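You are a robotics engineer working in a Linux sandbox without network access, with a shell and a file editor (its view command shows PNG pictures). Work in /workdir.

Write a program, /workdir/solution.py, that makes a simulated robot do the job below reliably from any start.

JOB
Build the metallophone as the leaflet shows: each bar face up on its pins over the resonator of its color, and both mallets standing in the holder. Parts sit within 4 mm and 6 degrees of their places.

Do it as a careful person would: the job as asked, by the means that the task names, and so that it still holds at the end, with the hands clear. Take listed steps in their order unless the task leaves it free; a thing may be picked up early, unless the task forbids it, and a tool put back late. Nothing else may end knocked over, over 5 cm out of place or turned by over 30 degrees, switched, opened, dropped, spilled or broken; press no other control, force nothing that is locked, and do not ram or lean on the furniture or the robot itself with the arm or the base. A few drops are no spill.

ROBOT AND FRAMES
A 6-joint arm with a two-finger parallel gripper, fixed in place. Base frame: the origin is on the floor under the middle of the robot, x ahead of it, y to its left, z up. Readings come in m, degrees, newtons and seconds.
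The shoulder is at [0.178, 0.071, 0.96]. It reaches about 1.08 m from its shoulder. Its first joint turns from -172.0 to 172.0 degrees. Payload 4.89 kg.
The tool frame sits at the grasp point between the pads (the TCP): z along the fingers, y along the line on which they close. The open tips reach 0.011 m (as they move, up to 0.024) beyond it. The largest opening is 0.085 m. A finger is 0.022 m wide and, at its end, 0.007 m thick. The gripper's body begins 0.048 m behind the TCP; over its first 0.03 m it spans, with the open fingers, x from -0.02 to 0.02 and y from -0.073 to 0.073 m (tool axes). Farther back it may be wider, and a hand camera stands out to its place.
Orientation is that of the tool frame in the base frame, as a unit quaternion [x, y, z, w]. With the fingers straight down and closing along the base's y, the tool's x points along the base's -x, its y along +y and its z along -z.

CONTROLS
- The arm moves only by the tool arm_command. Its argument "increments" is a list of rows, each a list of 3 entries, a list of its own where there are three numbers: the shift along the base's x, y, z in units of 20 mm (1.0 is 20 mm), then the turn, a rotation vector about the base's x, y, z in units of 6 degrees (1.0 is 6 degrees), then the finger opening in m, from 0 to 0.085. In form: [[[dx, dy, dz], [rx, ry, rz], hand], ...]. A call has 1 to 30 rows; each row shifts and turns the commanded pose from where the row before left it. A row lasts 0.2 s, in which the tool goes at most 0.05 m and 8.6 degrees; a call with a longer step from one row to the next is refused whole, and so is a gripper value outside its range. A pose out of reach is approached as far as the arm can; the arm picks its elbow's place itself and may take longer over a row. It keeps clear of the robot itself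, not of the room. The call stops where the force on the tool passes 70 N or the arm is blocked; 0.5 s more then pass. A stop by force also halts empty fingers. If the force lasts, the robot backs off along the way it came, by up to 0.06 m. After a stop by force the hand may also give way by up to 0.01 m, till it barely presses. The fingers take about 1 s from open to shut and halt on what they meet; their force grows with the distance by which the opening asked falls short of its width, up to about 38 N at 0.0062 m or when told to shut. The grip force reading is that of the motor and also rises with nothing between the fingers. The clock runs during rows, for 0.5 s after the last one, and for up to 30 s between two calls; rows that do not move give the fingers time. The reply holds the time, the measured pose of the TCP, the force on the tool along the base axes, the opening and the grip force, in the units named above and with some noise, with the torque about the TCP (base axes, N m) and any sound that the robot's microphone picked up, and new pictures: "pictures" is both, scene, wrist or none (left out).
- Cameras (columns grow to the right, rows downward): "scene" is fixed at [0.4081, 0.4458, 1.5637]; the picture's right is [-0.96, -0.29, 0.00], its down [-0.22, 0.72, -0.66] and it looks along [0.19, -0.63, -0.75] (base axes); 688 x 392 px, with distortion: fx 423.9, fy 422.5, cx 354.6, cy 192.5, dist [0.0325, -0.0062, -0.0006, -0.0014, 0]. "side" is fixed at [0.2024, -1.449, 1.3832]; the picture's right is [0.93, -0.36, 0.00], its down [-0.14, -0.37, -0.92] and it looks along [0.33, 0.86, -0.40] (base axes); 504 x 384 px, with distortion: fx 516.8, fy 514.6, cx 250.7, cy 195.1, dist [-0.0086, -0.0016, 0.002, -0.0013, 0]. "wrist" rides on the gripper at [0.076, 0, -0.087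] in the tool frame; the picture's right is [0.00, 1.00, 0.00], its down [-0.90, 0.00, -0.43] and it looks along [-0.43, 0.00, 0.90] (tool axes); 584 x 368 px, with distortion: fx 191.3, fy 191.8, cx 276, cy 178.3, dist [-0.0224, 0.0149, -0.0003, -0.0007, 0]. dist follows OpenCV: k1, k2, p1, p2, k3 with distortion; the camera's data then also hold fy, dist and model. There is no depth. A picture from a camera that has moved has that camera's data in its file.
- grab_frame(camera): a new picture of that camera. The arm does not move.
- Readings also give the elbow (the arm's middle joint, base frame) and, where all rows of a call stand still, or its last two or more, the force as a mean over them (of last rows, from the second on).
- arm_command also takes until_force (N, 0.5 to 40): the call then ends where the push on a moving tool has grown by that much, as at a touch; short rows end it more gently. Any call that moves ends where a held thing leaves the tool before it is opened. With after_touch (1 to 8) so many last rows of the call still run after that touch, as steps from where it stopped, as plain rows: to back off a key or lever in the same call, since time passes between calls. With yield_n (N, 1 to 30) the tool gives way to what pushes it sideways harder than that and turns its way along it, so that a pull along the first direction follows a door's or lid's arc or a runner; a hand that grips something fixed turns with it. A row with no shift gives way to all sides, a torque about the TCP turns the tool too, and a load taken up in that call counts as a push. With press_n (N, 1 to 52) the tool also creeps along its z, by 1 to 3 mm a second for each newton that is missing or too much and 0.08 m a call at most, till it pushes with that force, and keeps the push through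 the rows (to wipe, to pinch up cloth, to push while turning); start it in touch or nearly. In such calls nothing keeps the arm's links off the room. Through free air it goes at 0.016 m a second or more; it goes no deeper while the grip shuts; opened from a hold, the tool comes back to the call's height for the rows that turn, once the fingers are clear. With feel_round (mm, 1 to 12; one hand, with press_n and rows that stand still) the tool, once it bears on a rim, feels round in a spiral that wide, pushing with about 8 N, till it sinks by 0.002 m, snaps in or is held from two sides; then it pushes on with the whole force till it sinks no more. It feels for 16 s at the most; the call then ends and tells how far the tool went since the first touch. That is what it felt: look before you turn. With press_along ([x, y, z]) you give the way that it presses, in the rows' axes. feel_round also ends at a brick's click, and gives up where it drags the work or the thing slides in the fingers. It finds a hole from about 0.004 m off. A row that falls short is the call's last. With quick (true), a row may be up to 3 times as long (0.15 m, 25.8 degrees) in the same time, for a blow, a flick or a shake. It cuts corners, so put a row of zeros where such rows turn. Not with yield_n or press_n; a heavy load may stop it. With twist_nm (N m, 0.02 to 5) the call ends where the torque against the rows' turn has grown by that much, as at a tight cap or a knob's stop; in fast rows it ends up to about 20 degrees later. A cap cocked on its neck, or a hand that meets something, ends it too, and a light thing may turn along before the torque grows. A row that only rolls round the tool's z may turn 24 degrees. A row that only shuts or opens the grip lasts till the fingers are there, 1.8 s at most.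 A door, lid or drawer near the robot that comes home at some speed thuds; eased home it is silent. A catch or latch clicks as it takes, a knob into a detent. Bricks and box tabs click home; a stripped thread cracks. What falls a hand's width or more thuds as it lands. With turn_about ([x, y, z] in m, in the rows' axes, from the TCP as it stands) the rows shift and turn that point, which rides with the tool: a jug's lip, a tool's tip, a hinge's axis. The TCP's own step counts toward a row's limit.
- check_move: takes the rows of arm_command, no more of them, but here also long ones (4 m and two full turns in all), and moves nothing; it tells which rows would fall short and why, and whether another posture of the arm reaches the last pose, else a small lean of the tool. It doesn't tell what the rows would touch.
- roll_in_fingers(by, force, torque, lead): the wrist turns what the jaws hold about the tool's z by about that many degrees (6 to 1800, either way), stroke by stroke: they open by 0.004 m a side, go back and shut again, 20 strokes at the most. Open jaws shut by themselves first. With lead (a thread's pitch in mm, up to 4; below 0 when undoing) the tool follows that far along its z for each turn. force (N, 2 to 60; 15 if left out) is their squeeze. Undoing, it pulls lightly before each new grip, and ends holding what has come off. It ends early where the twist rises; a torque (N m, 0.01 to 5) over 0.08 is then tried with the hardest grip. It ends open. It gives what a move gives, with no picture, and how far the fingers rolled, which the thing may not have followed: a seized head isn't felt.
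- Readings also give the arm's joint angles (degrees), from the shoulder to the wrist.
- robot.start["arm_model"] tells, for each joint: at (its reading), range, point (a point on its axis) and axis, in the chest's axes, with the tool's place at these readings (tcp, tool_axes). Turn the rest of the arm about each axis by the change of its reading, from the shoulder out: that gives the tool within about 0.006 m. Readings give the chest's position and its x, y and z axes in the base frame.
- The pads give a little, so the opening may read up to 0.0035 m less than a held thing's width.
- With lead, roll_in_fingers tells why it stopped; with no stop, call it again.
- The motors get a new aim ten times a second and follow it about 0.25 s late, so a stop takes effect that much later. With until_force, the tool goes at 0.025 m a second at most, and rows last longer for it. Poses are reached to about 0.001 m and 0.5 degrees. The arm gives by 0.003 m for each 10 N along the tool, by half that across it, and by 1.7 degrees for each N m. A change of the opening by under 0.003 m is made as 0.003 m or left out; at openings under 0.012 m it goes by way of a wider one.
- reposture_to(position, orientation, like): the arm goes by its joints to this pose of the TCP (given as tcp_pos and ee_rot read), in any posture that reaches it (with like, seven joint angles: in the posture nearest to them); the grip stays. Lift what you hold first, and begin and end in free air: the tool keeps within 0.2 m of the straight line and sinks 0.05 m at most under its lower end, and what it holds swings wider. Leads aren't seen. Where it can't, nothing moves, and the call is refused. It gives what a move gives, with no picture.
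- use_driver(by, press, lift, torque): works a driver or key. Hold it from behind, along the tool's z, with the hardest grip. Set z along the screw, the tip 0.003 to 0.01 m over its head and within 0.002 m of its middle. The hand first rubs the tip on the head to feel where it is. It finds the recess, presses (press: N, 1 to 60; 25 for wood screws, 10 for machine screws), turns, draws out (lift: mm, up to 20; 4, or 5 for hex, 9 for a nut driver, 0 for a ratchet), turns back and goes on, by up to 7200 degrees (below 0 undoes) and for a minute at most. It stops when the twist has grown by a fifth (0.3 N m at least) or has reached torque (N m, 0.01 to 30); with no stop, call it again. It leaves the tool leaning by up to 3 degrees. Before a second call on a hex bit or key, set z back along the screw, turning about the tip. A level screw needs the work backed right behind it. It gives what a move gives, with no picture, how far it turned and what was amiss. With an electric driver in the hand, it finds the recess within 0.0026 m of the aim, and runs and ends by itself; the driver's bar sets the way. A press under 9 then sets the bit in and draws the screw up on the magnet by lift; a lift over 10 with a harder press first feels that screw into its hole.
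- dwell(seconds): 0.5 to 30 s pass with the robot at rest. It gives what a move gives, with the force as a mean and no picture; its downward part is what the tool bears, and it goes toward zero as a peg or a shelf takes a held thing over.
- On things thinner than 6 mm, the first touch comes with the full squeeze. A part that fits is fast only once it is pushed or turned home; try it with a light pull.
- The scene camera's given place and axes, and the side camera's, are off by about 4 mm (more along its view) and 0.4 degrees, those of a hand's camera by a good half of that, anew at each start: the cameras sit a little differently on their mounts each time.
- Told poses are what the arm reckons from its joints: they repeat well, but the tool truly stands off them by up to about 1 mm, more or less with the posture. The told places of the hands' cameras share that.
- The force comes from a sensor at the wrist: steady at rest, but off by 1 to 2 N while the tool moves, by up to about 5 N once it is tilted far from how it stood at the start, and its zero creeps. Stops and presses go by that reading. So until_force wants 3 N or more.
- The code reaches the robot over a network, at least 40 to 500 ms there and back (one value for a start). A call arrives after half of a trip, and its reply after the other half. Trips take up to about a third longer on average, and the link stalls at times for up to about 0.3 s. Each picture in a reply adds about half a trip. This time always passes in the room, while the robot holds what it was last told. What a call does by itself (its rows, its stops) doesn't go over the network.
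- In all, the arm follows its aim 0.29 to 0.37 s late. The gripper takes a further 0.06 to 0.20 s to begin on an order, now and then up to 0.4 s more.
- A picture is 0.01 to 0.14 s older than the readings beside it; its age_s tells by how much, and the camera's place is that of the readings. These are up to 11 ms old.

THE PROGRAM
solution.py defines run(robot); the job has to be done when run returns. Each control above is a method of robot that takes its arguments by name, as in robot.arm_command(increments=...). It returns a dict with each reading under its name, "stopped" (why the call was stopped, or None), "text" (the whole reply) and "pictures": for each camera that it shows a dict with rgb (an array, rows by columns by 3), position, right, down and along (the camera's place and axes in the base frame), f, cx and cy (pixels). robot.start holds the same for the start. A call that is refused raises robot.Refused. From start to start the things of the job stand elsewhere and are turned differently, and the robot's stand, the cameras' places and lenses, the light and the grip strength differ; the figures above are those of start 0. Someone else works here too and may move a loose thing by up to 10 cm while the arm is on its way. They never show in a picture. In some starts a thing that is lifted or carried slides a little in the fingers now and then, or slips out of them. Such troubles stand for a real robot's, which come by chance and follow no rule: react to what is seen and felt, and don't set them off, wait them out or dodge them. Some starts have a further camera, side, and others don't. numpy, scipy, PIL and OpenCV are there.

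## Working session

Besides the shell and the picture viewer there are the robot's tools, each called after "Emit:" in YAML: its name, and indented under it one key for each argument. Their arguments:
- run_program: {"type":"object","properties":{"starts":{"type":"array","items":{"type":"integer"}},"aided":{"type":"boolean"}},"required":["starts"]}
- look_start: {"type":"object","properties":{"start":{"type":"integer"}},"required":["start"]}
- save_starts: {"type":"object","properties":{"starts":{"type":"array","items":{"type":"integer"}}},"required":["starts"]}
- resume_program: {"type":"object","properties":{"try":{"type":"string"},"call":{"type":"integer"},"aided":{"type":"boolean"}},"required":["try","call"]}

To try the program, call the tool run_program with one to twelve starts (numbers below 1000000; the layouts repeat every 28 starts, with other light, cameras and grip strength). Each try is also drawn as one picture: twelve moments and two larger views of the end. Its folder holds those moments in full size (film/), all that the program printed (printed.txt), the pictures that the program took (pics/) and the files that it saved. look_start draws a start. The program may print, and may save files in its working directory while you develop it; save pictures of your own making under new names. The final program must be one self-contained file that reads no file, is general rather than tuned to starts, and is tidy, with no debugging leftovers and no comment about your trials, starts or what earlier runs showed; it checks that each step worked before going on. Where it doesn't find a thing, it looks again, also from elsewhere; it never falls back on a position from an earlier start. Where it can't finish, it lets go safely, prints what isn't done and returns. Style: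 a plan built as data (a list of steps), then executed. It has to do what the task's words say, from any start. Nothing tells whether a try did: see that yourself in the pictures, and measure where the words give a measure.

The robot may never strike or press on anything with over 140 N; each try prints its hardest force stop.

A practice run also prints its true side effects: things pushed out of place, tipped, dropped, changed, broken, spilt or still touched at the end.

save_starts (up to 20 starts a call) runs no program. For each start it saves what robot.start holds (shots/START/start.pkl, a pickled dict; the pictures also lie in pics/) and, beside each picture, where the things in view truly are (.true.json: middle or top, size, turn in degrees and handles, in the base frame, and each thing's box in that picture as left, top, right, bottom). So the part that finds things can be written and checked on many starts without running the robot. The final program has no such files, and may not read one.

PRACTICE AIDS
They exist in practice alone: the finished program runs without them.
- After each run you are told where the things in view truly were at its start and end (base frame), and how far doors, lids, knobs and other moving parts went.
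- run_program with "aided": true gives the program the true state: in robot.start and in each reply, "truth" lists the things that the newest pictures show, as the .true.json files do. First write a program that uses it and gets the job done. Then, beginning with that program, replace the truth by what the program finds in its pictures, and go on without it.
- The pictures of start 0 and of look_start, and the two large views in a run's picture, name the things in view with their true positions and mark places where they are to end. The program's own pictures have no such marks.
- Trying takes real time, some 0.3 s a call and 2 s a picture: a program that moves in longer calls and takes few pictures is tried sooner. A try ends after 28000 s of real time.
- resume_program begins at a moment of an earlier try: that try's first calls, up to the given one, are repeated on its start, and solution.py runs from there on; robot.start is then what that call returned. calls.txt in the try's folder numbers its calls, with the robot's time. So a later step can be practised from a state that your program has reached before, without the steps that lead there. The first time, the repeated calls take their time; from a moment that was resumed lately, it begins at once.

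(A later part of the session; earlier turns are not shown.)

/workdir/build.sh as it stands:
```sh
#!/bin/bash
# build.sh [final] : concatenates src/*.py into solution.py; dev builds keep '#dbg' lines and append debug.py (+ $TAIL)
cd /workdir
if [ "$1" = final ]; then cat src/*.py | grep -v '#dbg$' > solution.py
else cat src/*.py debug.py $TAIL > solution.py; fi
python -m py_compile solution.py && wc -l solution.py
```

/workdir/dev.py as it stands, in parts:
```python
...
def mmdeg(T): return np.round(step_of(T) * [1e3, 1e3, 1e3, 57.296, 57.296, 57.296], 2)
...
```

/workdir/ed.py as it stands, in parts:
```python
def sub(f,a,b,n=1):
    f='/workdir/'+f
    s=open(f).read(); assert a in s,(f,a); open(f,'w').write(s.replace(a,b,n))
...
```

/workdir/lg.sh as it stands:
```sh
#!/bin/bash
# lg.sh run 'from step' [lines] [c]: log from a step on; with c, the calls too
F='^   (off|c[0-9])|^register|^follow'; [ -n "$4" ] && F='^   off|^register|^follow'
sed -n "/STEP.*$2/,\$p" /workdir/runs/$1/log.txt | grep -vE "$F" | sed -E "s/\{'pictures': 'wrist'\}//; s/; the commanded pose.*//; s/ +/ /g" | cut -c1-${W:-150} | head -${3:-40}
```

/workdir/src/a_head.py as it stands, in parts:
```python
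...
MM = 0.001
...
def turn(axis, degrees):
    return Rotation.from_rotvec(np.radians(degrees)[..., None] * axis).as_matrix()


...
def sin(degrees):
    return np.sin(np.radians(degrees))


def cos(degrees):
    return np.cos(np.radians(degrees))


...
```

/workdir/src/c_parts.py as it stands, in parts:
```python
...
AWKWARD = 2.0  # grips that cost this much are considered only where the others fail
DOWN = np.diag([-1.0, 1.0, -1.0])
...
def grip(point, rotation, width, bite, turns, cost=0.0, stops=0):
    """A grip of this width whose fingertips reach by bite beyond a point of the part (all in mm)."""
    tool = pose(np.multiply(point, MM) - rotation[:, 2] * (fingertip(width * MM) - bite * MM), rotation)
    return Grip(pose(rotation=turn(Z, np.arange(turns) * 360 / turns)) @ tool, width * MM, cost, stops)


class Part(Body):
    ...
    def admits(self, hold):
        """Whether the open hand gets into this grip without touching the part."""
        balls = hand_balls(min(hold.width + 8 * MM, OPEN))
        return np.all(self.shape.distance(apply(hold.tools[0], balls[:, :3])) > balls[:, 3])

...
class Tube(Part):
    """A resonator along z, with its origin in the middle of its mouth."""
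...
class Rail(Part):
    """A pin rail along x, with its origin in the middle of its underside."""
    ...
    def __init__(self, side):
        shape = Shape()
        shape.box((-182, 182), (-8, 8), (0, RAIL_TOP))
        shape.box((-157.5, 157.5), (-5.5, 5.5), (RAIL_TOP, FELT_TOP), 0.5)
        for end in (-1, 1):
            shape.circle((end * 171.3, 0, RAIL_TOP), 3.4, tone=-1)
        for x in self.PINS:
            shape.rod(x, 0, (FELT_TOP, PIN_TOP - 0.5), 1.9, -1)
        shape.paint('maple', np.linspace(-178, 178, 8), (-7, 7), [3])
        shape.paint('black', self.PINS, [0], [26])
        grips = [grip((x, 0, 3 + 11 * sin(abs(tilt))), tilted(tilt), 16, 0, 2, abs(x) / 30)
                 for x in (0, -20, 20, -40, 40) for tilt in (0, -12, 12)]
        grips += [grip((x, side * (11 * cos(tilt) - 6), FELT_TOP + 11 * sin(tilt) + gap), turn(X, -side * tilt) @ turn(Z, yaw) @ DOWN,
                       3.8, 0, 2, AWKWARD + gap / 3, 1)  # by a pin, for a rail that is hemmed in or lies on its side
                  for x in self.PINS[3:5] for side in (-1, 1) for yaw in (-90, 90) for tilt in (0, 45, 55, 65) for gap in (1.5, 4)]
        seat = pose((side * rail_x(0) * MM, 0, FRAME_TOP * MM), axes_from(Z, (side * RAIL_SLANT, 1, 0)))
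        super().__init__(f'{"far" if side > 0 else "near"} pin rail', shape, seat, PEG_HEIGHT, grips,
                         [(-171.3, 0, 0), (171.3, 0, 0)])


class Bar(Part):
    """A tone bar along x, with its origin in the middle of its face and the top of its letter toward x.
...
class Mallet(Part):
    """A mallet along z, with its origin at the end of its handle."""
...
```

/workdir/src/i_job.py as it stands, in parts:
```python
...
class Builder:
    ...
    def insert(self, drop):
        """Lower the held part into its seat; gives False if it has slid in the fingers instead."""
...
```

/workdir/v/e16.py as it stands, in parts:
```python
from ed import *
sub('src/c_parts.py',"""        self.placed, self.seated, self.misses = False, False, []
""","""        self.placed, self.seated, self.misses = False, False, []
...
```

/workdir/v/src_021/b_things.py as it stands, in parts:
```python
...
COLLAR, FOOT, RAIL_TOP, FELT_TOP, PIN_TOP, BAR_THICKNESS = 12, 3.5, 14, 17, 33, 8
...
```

```bash
cd /workdir && W=130 ./lg.sh 028_start156 'far pin' 400 c | grep -v '^ c.*w=85' | sed -n 45,160p
```

```text
TROUBLE the fingers did not get hold of it 
 c57 t=724.0 n=2 p=[ 732.9 -129.5 777.7] f=[-0.3, -1.4, -0.1] w=8.0 g=0.1 
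 c58 t=725.1 n=2 p=[ 711.9 -130.9 822.4] f=[-0.5, -1.4, -0.4] w=8.0 g=0.0 
verify far pin rail 0.26 2.7 [-0.63 -0.39 -0.56 1.58 -0.45 0.48] False
find far pin rail 0.67 [-71.5 8.4 7.8] 93.6 0
TROUBLE no grip on it is in reach and clear of the other things 
verify far pin rail 0.26 2.9 [ 0.03 -0.57 -0.29 1.62 -0.27 0.7 ] False
find far pin rail 0.89 [-89.6 7.7 8.9] 90.0 0
carry far pin rail 11.65 0 0 True 0.005 [ 20.03 20.74 38.77 87.26 -87.26 55.59]
 c77 t=779.6 n=22 p=[ 718.7 -168.8 822.9] f=[-0.5, -1.1, -0.2] w=18.0 g=0.0 
 c78 t=780.5 n=1 p=[ 718.6 -168.8 822.7] f=[-0.5, -1.1, -0.2] w=18.0 g=0.0 pic29
measure far pin rail [0.82 0.98] [ 0.52 -0.15 -0.34 0. 0.05 -0. ]
 c79 t=783.7 n=12 p=[ 738.9 -168.4 778.4] f=[-0.1, -1.1, -0.1] w=18.0 g=0.0 {'until_force': 5.0} 
 c80 t=785.2 n=2 p=[ 738.8 -168.4 778.4] f=[-0.5, -1.0, 0.0] w=0.0 g=12.9 stopped in row 2: the held thing left the tool
TROUBLE the fingers did not get hold of it 
 c81 t=786.5 n=2 p=[ 738.8 -168.4 778.4] f=[-0.3, -1.1, -0.2] w=8.0 g=0.1 
 c82 t=787.6 n=2 p=[ 717.8 -170.3 823.6] f=[-0.5, -1.2, -0.6] w=8.0 g=0.0 
verify far pin rail 0.25 4.3 [-0.5 -0.68 -0.88 0.98 -0.87 0.6 ] False
find far pin rail 0.89 [-87.6 8.3 8.9] 90.0 0
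carry far pin rail 12.45 0 0 True 0.012 [ 20.03 20.74 38.77 87.26 87.26 -55.59]
 c91 t=817.0 n=30 p=[ 722.9 -155.2 882.9] f=[-0.5, -1.0, -0.2] w=18.0 g=0.0 
 c92 t=820.9 n=16 p=[ 719.6 -169.1 824.5] f=[-0.4, -1.8, -0.1] w=18.0 g=0.0 
 c93 t=821.8 n=1 p=[ 719.6 -169.1 824.4] f=[-0.3, -1.8, -0.3] w=18.0 g=0.0 pic34
measure far pin rail [0.85 0.98] [ 0.17 -0.49 0.42 0. 0.05 -0. ]
 c94 t=825.2 n=13 p=[ 740. -168. 777.8] f=[-0.2, -1.6, -0.4] w=18.0 g=0.0 {'until_force': 5.0} 
 c95 t=826.4 n=2 p=[ 740. -168. 777.8] f=[-0.6, -1.7, -0.1] w=0.0 g=16.9 stopped in row 1: the held thing left the tool
TROUBLE the fingers did not get hold of it 
 c96 t=827.7 n=2 p=[ 739.9 -168. 777.8] f=[-0.4, -1.8, -0.2] w=8.0 g=0.0 
 c97 t=828.8 n=2 p=[ 719.4 -169.2 822.9] f=[-0.2, -1.1, -0.8] w=8.0 g=0.1 
verify far pin rail 0.25 4.1 [-0.15 -0.37 -0.65 1.12 -1. 0.49] False
find far pin rail 0.81 [-85.6 9.2 8.5] 89.6 0
carry far pin rail 11.48 1 0 True 0.005 [-20.03 20.74 38.77 87.26 -87.26 55.59]
 c106 t=857.0 n=22 p=[ 720.3 -128.2 823.3] f=[-0.3, -1.5, -0.3] w=18.0 g=0.1 
 c107 t=857.9 n=1 p=[ 720.2 -128.2 823.4] f=[-0.3, -1.4, -0.4] w=18.0 g=0.0 pic39
measure far pin rail [0.8] [ 0.46 -0.15 -0.38 -0.72 0.22 0.07]
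 c108 t=861.3 n=13 p=[ 740.6 -125.4 776.8] f=[-0.6, -1.4, -0.5] w=18.0 g=0.1 {'until_force': 5.0} 
 c109 t=862.8 n=2 p=[ 740.7 -125.5 776.8] f=[-0.8, -1.7, -0.4] w=4.0 g=17.0 
 c110 t=869.6 n=30 p=[ 637.3 -206.3 946.6] f=[-0.8, -3.2, -2.0] w=4.0 g=17.6 
 c111 t=871.3 n=5 p=[ 629.6 -215.4 877.8] f=[-0.6, -3.9, -1.9] w=4.0 g=17.3 
 c112 t=876.2 n=21 p=[ 630.2 -215.5 792.9] f=[-0.7, -3.5, -1.1] w=4.0 g=17.4 {'until_force': 4} 
 c113 t=877.5 n=2 p=[ 629.3 -215.3 792.8] f=[-0.6, -3.6, -0.9] w=12.0 g=0.0 
 c114 t=878.7 n=2 p=[ 584.6 -215. 813.1] f=[-0.2, -3.7, -1.6] w=12.0 g=0.1 
carry far pin rail 0.8 1 1 False 0.0015 [ 0. 0. 27.45 0. 180. 0. ]
 c115 t=884.1 n=23 p=[ 650.7 -194.8 826.7] f=[-0.3, -0.5, -0.2] w=30.0 g=0.0 
 c116 t=885.0 n=1 p=[ 650.7 -194.8 826.7] f=[-0.5, -0.3, -0.2] w=30.0 g=0.1 pic40
measure far pin rail [0.18 0.27] [-0.39 1.98 0.03 0.14 -0.41 0.14]
TROUBLE it is not where it was 
 c117 t=886.2 n=2 p=[ 650.8 -194.9 827.2] f=[-0.5, -0.3, -0.2] w=30.0 g=0.2 
 c118 t=887.3 n=2 p=[ 650.4 -194.4 877.8] f=[-0.4, -0.1, -0.9] w=30.0 g=0.1 
verify far pin rail 0.34 3.4 [ 0.54 0.75 -0.2 0.16 0.83 -0.55] False
find far pin rail 0.87 [-193.8 -40.9 16.9] 0.0 0
carry far pin rail 0.8 1 1 False 0.0015 [ 0. 0. 27.45 0. 180. 0. ]
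 c125 t=907.0 n=27 p=[ 656.8 -194.6 827.1] f=[-0.3, -0.3, 0.0] w=30.5 g=0.1 
 c126 t=907.9 n=1 p=[ 656.8 -194.6 827.1] f=[-0.5, -0.3, 0.0] w=30.5 g=0.0 pic44
measure far pin rail [0.88 1.04] [-1.24 -0.23 0.22 0. -0. 0.02]
 c127 t=911.3 n=13 p=[ 656.3 -196.2 777.2] f=[-0.4, -0.3, -0.5] w=30.5 g=0.1 {'until_force': 5.0} 
 c128 t=912.9 n=2 p=[ 656.3 -196.2 777.2] f=[-0.8, -0.1, -0.6] w=16.0 g=20.6 
 c129 t=915.8 n=11 p=[ 896.4 -153. 889.1] f=[-0.7, -0.3, -0.9] w=16.0 g=21.0 
 c130 t=916.7 n=1 p=[ 896.2 -153.4 889. ] f=[-0.6, -0.6, -1.0] w=16.0 g=21.1 pic45
watch [0.85 0.77 0.65 0.65 0.55 0.65] [ 0.02 0.15 0. 0. -0. 0.07] keys [[0.5, 0.7, 34.2], [-1.9, 0.8, 37.0]]
 c131 t=918.9 n=4 p=[ 896.8 -153.1 870.1] f=[-0.5, -0.5, -1.1] w=16.0 g=21.1 {'until_force': 5.0} 
 c132 t=919.8 n=1 p=[ 896.7 -153.1 870. ] f=[-0.7, -0.5, -1.0] w=16.0 g=20.9 pic46
watch [0.84 0.75 0.55 0.56 0.58 0.58] [-0.01 -0.03 0. 0.01 -0. 0.02] keys [[1.3, 0.6, 16.0], [-1.2, 0.8, 19.1]]
 c133 t=923.5 n=12 p=[ 897.2 -154.1 856.2] f=[-1.3, -0.1, 4.2] w=16.0 g=21.4 {'until_force': 10} 
insert -8.6 aim [0. 0.] at [ 0.4 -0.2] sight [-0. -0.5 -0.8] 3.4 1.5
 c134 t=925.2 n=2 p=[ 897.2 -154. 856.2] f=[-0.2, -0.5, 0.0] w=24.5 g=0.1 
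 c135 t=926.4 n=2 p=[ 897.5 -154.2 903.6] f=[-0.5, -0.4, -0.8] w=24.5 g=0.0 
 c136 t=927.3 n=1 p=[ 897.5 -154.2 903.5] f=[-0.6, -0.7, -0.9] w=24.5 g=0.1 pic47
verify far pin rail 0.8 1.4 [-0.09 -0.16 0.78 -0.22 0.14 0.17] True
STEP fit the near pin rail
carry near pin rail 0.79 1 1 False 0.0015 [ 0. 0. 27.45 0. 180. 0. ]
 c137 t=930.4 n=9 p=[ 715.2 -171.7 826.7] f=[-0.4, -0.8, -0.5] w=30.5 g=0.1 
 c138 t=931.3 n=1 p=[ 715.2 -171.6 826.9] f=[-0.4, -0.6, -0.4] w=30.5 g=0.1 pic48
measure near pin rail [0.89 1.06] [-1.29 -0.1 0.23 0.01 -0. -0.08]
 c139 t=934.6 n=12 p=[ 716. -172.7 776.3] f=[-0.6, -1.0, 0.1] w=30.5 g=0.0 {'until_force': 5.0} 
 c140 t=936.1 n=2 p=[ 715.9 -172.7 776.3] f=[-0.8, -0.7, -0.2] w=16.0 g=21.7 
 c141 t=938.2 n=7 p=[ 803.8 -154.3 888.6] f=[-0.7, -0.4, -0.7] w=16.0 g=20.8 
 c142 t=939.1 n=1 p=[ 803.7 -154.4 888.6] f=[-0.6, -0.5, -0.7] w=16.0 g=20.8 pic49
watch [0.82 0.76 0.59 0.48 0.52 0.69] [ 0.08 0.22 -0.01 -0.01 0.01 0.13] keys [[-0.6, -0.4, 36.1], [-0.7, -0.4, 37.1]]
 c143 t=941.3 n=4 p=[ 804.1 -154.7 869.6] f=[-0.5, -0.6, -0.7] w=16.0 g=21.0 {'until_force': 5.0} 
 c144 t=942.2 n=1 p=[ 804.1 -154.7 869.9] f=[-0.5, -0.6, -0.6] w=16.0 g=20.8 pic50
watch [0.85 0.77 0.48 0.64 0.63 0.72] [ 0.05 -0.04 -0.01 0.01 0.01 0.03] keys [[0.9, -0.2, 17.5], [-2.0, -0.4, 18.5]]
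 c145 t=946.0 n=12 p=[ 804.9 -154.2 857.7] f=[-1.8, 0.1, 8.1] w=16.0 g=20.9 {'until_force': 10} 
insert -6.2 aim [0. 0.] at [ 0.4 -0. ] sight [ 0. -0.6 -0.8] 5.8 1.5
 c146 t=948.6 n=9 p=[ 804.8 -154.3 857.7] f=[0.0, -0.7, 0.7] w=16.0 g=20.9 {'until_force': 10} stopped in row 9: the force on the 
insert -6.2 aim [0. 0.] at [ 0.4 -0. ] sight [ 0. -0.6 -0.8] 5.8 1.5
 c147 t=950.9 n=8 p=[ 804.8 -154.2 857.6] f=[-2.4, 0.3, 7.2] w=16.0 g=20.5 {'until_force': 10} 
insert -6.3 aim [0. 0.] at [0.4 0.1] sight [ 0. -0.6 -0.8] 5.7 1.5
 c148 t=953.4 n=9 p=[ 805. -154.2 857.6] f=[-2.7, 0.4, 9.4] w=16.0 g=21.1 {'until_force': 10} 
insert -6.3 aim [0.1 0. ] at [0.6 0. ] sight [ 0. -0.6 -0.8] 5.7 1.5
 c149 t=957.5 n=16 p=[ 805.5 -155.7 857.6] f=[-0.2, 2.3, -0.7] w=16.0 g=20.5 {'until_force': 10} stopped in row 16: the force on t
insert -6.3 aim [ 0.6 -3.9] at [ 1.1 -1.4] sight [ 0. -0.6 -0.8] 5.7 1.5
 c150 t=961.4 n=16 p=[ 805.3 -161.8 857.7] f=[-3.3, 3.6, 7.0] w=16.0 g=20.9 {'until_force': 10} 
insert -6.2 aim [ 0.4 -4.7] at [ 0.8 -7.3] sight [ 0. -0.6 -0.8] 5.8 1.5
 c151 t=965.6 n=16 p=[ 805.1 -160.5 857.7] f=[-0.6, -0.6, 0.2] w=16.0 g=21.1 {'until_force': 10} stopped in row 16: the force on t
insert -6.2 aim [ 0.5 -1.8] at [ 0.6 -6.3] sight [ 0. -0.6 -0.8] 5.8 1.5
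 c152 t=969.3 n=15 p=[ 805.5 -157.8 858. ] f=[-1.4, -7.1, 6.2] w=16.0 g=20.3 {'until_force': 10} 
insert -5.9 aim [ 0.9 -1.7] at [ 1.1 -3.7] sight [ 0. -0.6 -0.8] 6.1 1.5
 c153 t=970.2 n=1 p=[ 806. -156.5 871.3] f=[-1.6, -4.9, -1.8] w=16.0 g=21.0 
 c154 t=971.5 n=1 p=[ 805.3 -156.5 870.8] f=[-1.1, -1.8, -1.6] w=16.0 g=20.9 {'until_force': 5.0} stopped in row 1: the force on t
 c155 t=972.4 n=1 p=[ 805.6 -156.4 871.8] f=[-1.4, -2.7, -1.5] w=16.0 g=21.4 pic51
watch [0.71 0.77 0.7 0.77 0.77 0.7 ] [ 0.15 0. -0.11 0.11 -3.1 -0.34] keys [[4.9, 0.1, 31.2], [0.6, -0.9, 9.5]]
 c156 t=974.3 n=3 p=[ 804.1 -157.3 888.2] f=[-0.1, -0.5, -1.0] w=16.0 g=20.6 
 c157 t=975.2 n=1 p=[ 804.1 -157.4 888.1] f=[-0.2, -0.5, -1.0] w=16.0 g=20.9 pic52
watch [0.88 0.78 0.72 0.73 0.51 0.7 ] [ 0.29 0.04 -0.32 0.07 -0.97 0.01] keys [[1.4, 0.2, 41.0], [1.0, 0.1, 33.9]]
 c158 t=977.4 n=4 p=[ 803.7 -158.4 868.3] f=[-0.1, -0.7, -1.0] w=16.0 g=20.2 {'until_force': 5.0} 
 c159 t=978.3 n=1 p=[ 803.7 -158.3 868.3] f=[-0.2, -0.4, -1.0] w=16.0 g=21.2 pic53
watch [0.85 0.76 0.71 0.75 0.76 0.69] [ 0.34 0.05 -0.44 0.01 -0.69 -0.01] keys [[1.8, -0.1, 21.2], [-0.6, -0.3, 15.0]]
 c160 t=981.7 n=12 p=[ 803. -158.6 861. ] f=[-0.2, -3.5, -2.5] w=16.0 g=20.9 {'until_force': 10} stopped in row 11: the force on t
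insert -1.5 aim [0. 0.] at [ 0.1 -0.9] sight [ 0. -0.5 -0.9] 10.5 1.5
 c161 t=984.5 n=10 p=[ 802.9 -158.8 853.9] f=[-0.2, -3.5, 0.7] w=16.0 g=21.6 {'until_force': 10} 
insert -8.6 aim [-0. 0.2] at [ 0. -1.] sight [ 0. -0.5 -0.9] 3.4 1.5
 c162 t=985.8 n=2 p=[ 802.2 -157.7 853.7] f=[-0.3, -0.5, -0.4] w=24.5 g=0.2 
 c163 t=986.9 n=2 p=[ 802.4 -161.5 903. ] f=[-0.1, -0.5, -0.9] w=24.5 g=0.0 
 c164 t=987.8 n=1 p=[ 802.7 -161.5 903.1] f=[0.0, -0.3, -1.1] w=24.5 g=0.1 pic54
verify near pin rail 0.87 1.0 [-0.05 0.2 0.93 -0.2 0.01 0.12] True
```

```bash
cd /workdir && export OMP_NUM_THREADS=1 && python3 - <<'E'
from ed import sub
sub('src/c_parts.py', """        grips += [grip((x, side * (11 * cos(tilt) - 6), FELT_TOP + 11 * sin(tilt) + gap), turn(X, -side * tilt) @ turn(Z, yaw) @ DOWN,
                       3.8, 0, 2, AWKWARD + gap / 3, 1)  # by a pin, for a rail that is hemmed in or lies on its side
                  for x in self.PINS[3:5] for side in (-1, 1) for yaw in (-90, 90) for tilt in (0, 45, 55, 65) for gap in (1.5, 4)]
""", """        grips += [grip((x, side * y, z), turn(X, -side * tilt) @ turn(Z, yaw) @ DOWN, 3.8, 0, 2, AWKWARD + (z - 19) / 4, 1)
                  for x in self.PINS[3:5] for side in (-1, 1) for yaw in (-90, 90)  # by a pin, if hemmed in or on its side
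                  for tilt, y, z in ((0, 5, 19), (0, 5, 23), (45, 1, 21.5), (55, -0.3, 23.7), (65, -2.2, 26.4))]
""")
sub('src/c_parts.py', """        \"\"\"Whether the open hand gets into this grip without touching the part.\"\"\"""", """        \"\"\"Whether the open hand gets into this grip with no more than a brush against the part.\"\"\"""")
sub('src/c_parts.py', "balls[:, :3])) > balls[:, 3])", "balls[:, :3])) > balls[:, 3] - 1 * MM)")
E
cat > v/t1.py <<'E'
import sys; sys.path.insert(0,'/workdir')
from dev import *
r=Rail(1)
print(len(r.grips), [mmdeg(g.tools[0]) for g in r.grips if g.width<0.005][:12])
print(len(Tube(0).grips),len(Tube(7).grips),len(Bar(0).grips),len(Mallet(1).grips))
E
python3 v/t1.py; cat v/mk.py; grep -n "carry near pin rail" -B12 runs/020_start53/log.txt | grep pic | tail -2;  grep -n "carry far pin rail" -B32 runs/018_start45/log.txt | grep -o 'pic[0-9]*' | tail -2
```

```text
55 [array([ 20.03,  -5.  ,  43.37, 127.28, 127.28,   0.  ]), array([ 20.03,  -5.  ,  47.37, 127.28, 127.28,   0.  ]), array([  20.03,  -18.24,   38.74, -100.84, -100.84,  -41.77]), array([ 20.03, -19.67,  37.68, -94.15, -94.15, -49.01]), array([ 20.03, -19.89,  36.7 , -87.26, -87.26, -55.59]), array([  20.03,   -5.  ,   43.37,  127.28, -127.28,   -0.  ]), array([  20.03,   -5.  ,   47.37,  127.28, -127.28,   -0.  ]), array([  20.03,  -18.24,   38.74, -100.84,  100.84,   41.77]), array([ 20.03, -19.67,  37.68, -94.15,  94.15,  49.01]), array([ 20.03, -19.89,  36.7 , -87.26,  87.26,  55.59]), array([ 20.03,   5.  ,  43.37, 127.28, 127.28,   0.  ]), array([ 20.03,   5.  ,  47.37, 127.28, 127.28,   0.  ])]
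226 130 379 210
# mk.py run picN [lost] : writes v/tail.py that restores the bench as it was at that picture and goes on with the plan
import sys,pickle,base64
r,n=sys.argv[1],int(sys.argv[2]); lost='lost' in sys.argv
c=pickle.load(open(f'runs/{r}/shot_{n:03d}_{n}.pkl','rb')); s=c['state']
D=dict(poses={k:v.tolist() for k,v in s['poses'].items()},seated=s['seated'],level=float(s['level']),mount=c['mount'].tolist(),part=s['part'])
open('v/tail.py','w').write(f'''
def restore(robot):
    D={D!r}
    parts = [*map(Tube, range(8)), Rail(1), Rail(-1), *map(Bar, range(8)), Mallet(1), Mallet(-1)]
    B = Builder(robot, parts); b=B.bench; b.level=D['level']; B.arm.mount[:]=D['mount']
    for t in [b.frame,b.mat,b.leaflet]+parts: t.pose=np.array(D['poses'][t.name]) if t.name in D['poses'] else None
    for p in parts: p.seated=p.placed=p.name in D['seated']
    return B,parts
def run(robot):
    builder,parts=restore(robot)
    plan = [(f'fit the {{part.name}}', partial(builder.install, part)) for part in parts if not part.seated]
    plan += [('inspect the instrument', builder.inspect)]
    for number, (name, step) in enumerate(plan):
        dbg('STEP', name)
        problem = builder.carry_out(step)
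        if problem:
            print(f'Could not {{name}}: {{problem}}.')
            return
    print('The metallophone is built.')
''')
364-   c145 t=364.1 n=1 p=[ 845.3 -200.7  902.5] f=[0.0, -0.1, -0.6] w=24.0 g=0.1 {'pictures': 'wrist'}   pic53
pic
pic53
```

```bash
cd /workdir && python3 v/mk.py 027_start156 74 && sed -i 's/for part in parts if not part.seated\]/for part in parts[:10] if not part.seated]/; /inspect the instrument/d' v/tail.py && TAIL=v/tail.py ./build.sh
```

```text
1944 solution.py
```

Emit:
resume_program:
  try: "027_start156"
  call: 230

```text
start 156: the program ran to its end; ended at 707 s after 61 calls; force stops 0; side effects: none; picture: runs/030_start156/film.png
truly, at the start (base frame, m): pin rail middle [0.66, -0.17, 0.765], turned -90.0 degrees; pin rail middle [0.715, -0.17, 0.765], turned -90.0 degrees; low c tone bar middle [0.818, 0.16, 0.76], turned -90.0 degrees; red resonator middle [0.711, -0.386, 0.788], turned -11.0 degrees; d tone bar middle [0.65, 0.16, 0.76], turned -90.0 degrees; orange resonator middle [0.768, -0.526, 0.784], turned -90.0 degrees; e tone bar middle [0.93, 0.16, 0.76], turned -90.0 degrees; yellow resonator middle [0.828, -0.586, 0.78], turned -90.0 degrees; f tone bar middle [0.706, 0.16, 0.76], turned -90.0 degrees; green resonator middle [0.768, -0.406, 0.778], turned -90.0 degrees; g tone bar middle [0.65, -0.5, 0.76], turned -90.0 degrees; blue resonator middle [0.768, -0.586, 0.775], turned -90.0 degrees; a tone bar middle [0.874, 0.16, 0.76], turned -90.0 degrees; purple resonator middle [0.828, -0.526, 0.772], turned -90.0 degrees; b tone bar middle [0.762, 0.16, 0.76], turned -90.0 degrees; pink resonator middle [0.768, -0.466, 0.769], turned -90.0 degrees
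truly, at the end (base frame, m): pin rail middle [0.896, -0.153, 0.841], turned 86.0 degrees; pin rail middle [0.804, -0.152, 0.841], turned -87.0 degrees; low c tone bar middle [0.818, 0.16, 0.76], turned -90.0 degrees; red resonator middle [0.85, -0.013, 0.798], turned 13.0 degrees; d tone bar middle [0.65, 0.16, 0.76], turned -90.0 degrees; orange resonator middle [0.85, -0.052, 0.802], turned -99.0 degrees; e tone bar middle [0.93, 0.16, 0.76], turned -90.0 degrees; yellow resonator middle [0.85, -0.092, 0.806], turned -125.0 degrees; f tone bar middle [0.706, 0.16, 0.76], turned -90.0 degrees; green resonator middle [0.85, -0.133, 0.808], turned -70.0 degrees; g tone bar middle [0.65, -0.5, 0.76], turned -90.0 degrees; blue resonator middle [0.85, -0.173, 0.811], turned -124.0 degrees; a tone bar middle [0.874, 0.16, 0.76], turned -90.0 degrees; purple resonator middle [0.85, -0.212, 0.814], turned -112.0 degrees; b tone bar middle [0.762, 0.16, 0.76], turned -90.0 degrees; pink resonator middle [0.85, -0.253, 0.817], turned -79.0 degrees
The metallophone is built.
```

```bash
cd /workdir && W=130 ./lg.sh 030_start156 'pin rail' 90 c | grep -v '^ c.*w=85'
```

```text
STEP fit the far pin rail
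verify far pin rail 0.18 3.3 [ 0.63 1.33 0.78 1.59 0.47 -0.35] False
find far pin rail 0.82 [-95.6 1.5 9.1] 90.0 0
TROUBLE no grip on it is in reach and clear of the other things 
verify far pin rail 0.22 0.8 [ 0.26 -0.22 -0.53 -0.05 -0.06 -0.04] False
find far pin rail 0.77 [-95.7 1.8 8.6] 89.0 0
carry far pin rail 10.8 1 0 True 0.005 [-20.03 19.89 36.7 87.26 -87.26 55.59]
 c19 t=614.2 n=22 p=[ 712.9 -135.9 821.5] f=[-0.5, -1.2, 0.2] w=6.7 g=0.1 
 c20 t=615.2 n=1 p=[ 712.9 -136. 821.6] f=[-0.6, -0.8, 0.2] w=6.7 g=0.2 pic9
measure far pin rail [0.83] [ 0.33 -0.26 -0.13 -1.09 0.31 0.14]
 c21 t=618.4 n=12 p=[ 731.4 -134.4 776.5] f=[-0.6, -1.3, 0.2] w=6.7 g=0.0 {'until_force': 5.0} 
 c22 t=620.3 n=2 p=[ 731.4 -134.4 776.5] f=[-0.3, -1.5, 0.0] w=4.0 g=17.2 
 c23 t=627.0 n=30 p=[ 637.8 -208.1 946.7] f=[-0.4, -3.2, -1.1] w=4.0 g=17.3 
 c24 t=628.8 n=5 p=[ 630.3 -214.9 876.8] f=[-0.7, -3.5, -1.4] w=4.0 g=17.2 
 c25 t=633.7 n=21 p=[ 630.7 -215.5 791.3] f=[-0.9, -3.4, -1.5] w=4.0 g=17.6 {'until_force': 4} 
 c26 t=635.0 n=2 p=[ 630.2 -215.2 791.3] f=[-0.6, -3.4, -0.7] w=12.0 g=0.1 
 c27 t=636.1 n=2 p=[ 585. -214.6 813.1] f=[-0.1, -3.7, -0.8] w=12.0 g=0.0 
carry far pin rail 0.87 1 1 False 0.0015 [ 0. 0. 27.45 0. 180. 0. ]
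 c28 t=641.5 n=23 p=[ 649.4 -196.2 826. ] f=[-0.8, -0.3, 0.0] w=30.0 g=0.0 
 c29 t=642.4 n=1 p=[ 649.5 -196.2 826.1] f=[-0.5, -0.4, 0.4] w=30.0 g=0.1 pic10
measure far pin rail [0.24 0.28] [ 0.01 1.72 -0.01 -0.32 -0.1 0.16]
TROUBLE it is not where it was 
 c30 t=643.7 n=2 p=[ 649.8 -196.3 826.3] f=[-0.6, -0.1, 0.2] w=30.0 g=0.0 
 c31 t=644.8 n=2 p=[ 650.5 -196.6 876.1] f=[-0.2, 0.0, -0.5] w=30.0 g=0.1 
 c32 t=646.5 n=5 p=[ 656.8 -206.8 914.3] f=[-1.3, -0.5, -0.3] w=84.8 g=0.1 
 c33 t=647.4 n=1 p=[ 656.7 -206.9 914.4] f=[-1.2, -0.6, -0.4] w=84.8 g=0.0 pic11
 c34 t=650.0 n=9 p=[ 619.5 -197.1 911.9] f=[-0.4, -1.4, -0.1] w=84.8 g=0.1 
 c35 t=650.9 n=1 p=[ 620. -197. 912.] f=[-0.2, -1.5, -0.3] w=84.8 g=0.1 pic12
 c36 t=653.6 n=10 p=[ 654.7 -184.8 914.8] f=[0.0, 0.0, -0.7] w=84.8 g=0.0 
 c37 t=654.6 n=1 p=[ 654.7 -184.8 914.9] f=[-0.1, -0.1, -0.9] w=84.8 g=0.0 pic13
verify far pin rail 0.34 2.0 [ 0.04 0.66 -0.05 0.12 0.57 -0.14] False
find far pin rail 0.85 [-193.5 -41.8 16.7] 0.0 0
carry far pin rail 0.82 1 1 False 0.0015 [ 0. 0. 27.45 0. 180. 0. ]
 c38 t=664.6 n=27 p=[ 657.4 -196.7 828.2] f=[-0.3, -0.1, 0.1] w=30.5 g=0.1 
 c39 t=665.5 n=1 p=[ 657.4 -196.7 828.1] f=[-0.2, 0.1, 0.1] w=30.5 g=0.1 pic14
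measure far pin rail [0.86 1.02] [-0.63 -0.24 0.26 0. -0. 0.05]
 c40 t=669.0 n=13 p=[ 656.5 -197.2 777.1] f=[-0.5, -0.5, 0.0] w=30.5 g=0.0 {'until_force': 5.0} 
 c41 t=670.5 n=2 p=[ 656.4 -197.2 777.1] f=[-0.6, -0.3, 0.2] w=16.0 g=21.1 
 c42 t=673.5 n=11 p=[ 896.9 -153.9 889.6] f=[-0.2, 0.0, -1.1] w=16.0 g=21.0 
 c43 t=674.4 n=1 p=[ 896.2 -154.4 889.9] f=[0.0, 0.0, -1.2] w=16.0 g=20.1 pic15
watch [0.84 0.78 0.68 0.7 0.67 0.53] [-0.03 0.2 -0.01 0.01 0.01 0.02] keys [[-0.8, 0.4, 36.2], [-0.0, 0.3, 37.4]]
 c44 t=676.6 n=4 p=[ 896. -154.6 871.5] f=[-0.1, 0.5, -0.5] w=16.0 g=20.3 {'until_force': 5.0} 
 c45 t=677.5 n=1 p=[ 896. -154.6 871.5] f=[-0.1, 0.4, -0.5] w=16.0 g=21.2 pic16
watch [0.83 0.75 0.7 0.66 0.55 0.69] [-0.02 0.03 -0.01 0.01 0.01 0. ] keys [[-1.2, -0.2, 17.7], [-0.2, -0.2, 19.2]]
 c46 t=681.3 n=12 p=[ 896.9 -154.9 854.7] f=[-0.5, 0.0, -0.6] w=16.0 g=20.6 {'until_force': 10} 
insert -10.3 aim [0. 0.] at [ 0.1 -0.5] sight [-0. -0.6 -0.8] 1.7 1.5
 c47 t=682.6 n=2 p=[ 896.9 -154.9 854.7] f=[-0.3, 0.0, -0.1] w=24.5 g=0.1 
 c48 t=683.8 n=2 p=[ 896.7 -154.6 904.7] f=[-0.4, -0.2, -0.1] w=24.5 g=0.0 
 c49 t=684.7 n=1 p=[ 896.7 -154.6 904.6] f=[-0.3, -0.2, -0.2] w=24.5 g=0.0 pic17
verify far pin rail 0.83 0.9 [-0.09 -0.17 0.74 -0.17 0.03 -0.15] True
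STEP fit the near pin rail
carry near pin rail 0.79 1 1 False 0.0015 [ 0. 0. 27.45 0. 180. 0. ]
 c50 t=687.8 n=9 p=[ 715.9 -172.1 826.4] f=[-0.5, 0.0, -0.1] w=30.5 g=0.0 
 c51 t=688.7 n=1 p=[ 715.9 -172. 826.6] f=[-0.3, 0.0, -0.3] w=30.5 g=0.1 pic18
measure near pin rail [0.89 1.06] [-1.01 0.04 0.25 0.01 -0. 0. ]
 c52 t=691.9 n=12 p=[ 715.7 -172.7 776.5] f=[-0.4, -0.1, -0.2] w=30.5 g=0.1 {'until_force': 5.0} 
 c53 t=693.4 n=2 p=[ 715.7 -172.7 776.4] f=[-0.8, -0.2, -0.4] w=16.0 g=20.3 
 c54 t=695.6 n=7 p=[ 804.1 -153.8 888.1] f=[-0.2, 0.0, -0.8] w=16.0 g=20.8 
 c55 t=696.5 n=1 p=[ 804.1 -154. 888.1] f=[-0.1, -0.2, -0.7] w=16.0 g=20.7 pic19
watch [0.85 0.79 0.71 0.55 0.72 0.53] [-0.06 0.12 -0.01 0. 0.01 -0.09] keys [[-0.9, 0.4, 36.5], [0.2, 0.4, 36.4]]
 c56 t=698.7 n=4 p=[ 804.2 -154. 870.5] f=[-0.2, -0.3, -0.9] w=16.0 g=21.1 {'until_force': 5.0} 
 c57 t=699.6 n=1 p=[ 804.2 -154. 870.8] f=[-0.1, -0.1, -0.7] w=16.0 g=20.5 pic20
watch [0.87 0.79 0.53 0.72 0.55 0.69] [-0.01 0.05 -0.01 0. 0.01 -0.04] keys [[-0.3, 0.3, 18.2], [0.2, 0.4, 18.5]]
 c58 t=703.4 n=12 p=[ 804.7 -153.9 853.6] f=[-0.7, -0.3, -0.3] w=16.0 g=20.8 {'until_force': 10} 
insert -10.6 aim [0. 0.] at [0.1 0.4] sight [ 0. -0.6 -0.8] 1.4 1.5
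 c59 t=704.7 n=2 p=[ 804.7 -153.9 853.5] f=[-0.2, -0.2, 0.1] w=24.5 g=0.1 
 c60 t=705.8 n=2 p=[ 804.7 -153.9 903.4] f=[-0.6, -0.1, -0.3] w=24.5 g=0.0 
 c61 t=706.7 n=1 p=[ 804.7 -153.9 903.3] f=[-0.4, -0.2, -0.4] w=24.5 g=0.1 pic21
verify near pin rail 0.88 1.3 [-0.04 -0.01 0.81 -0.23 0.16 -0.08] True
```

```bash
cd /workdir && TAIL= ./build.sh
```

```text
1926 solution.py
```

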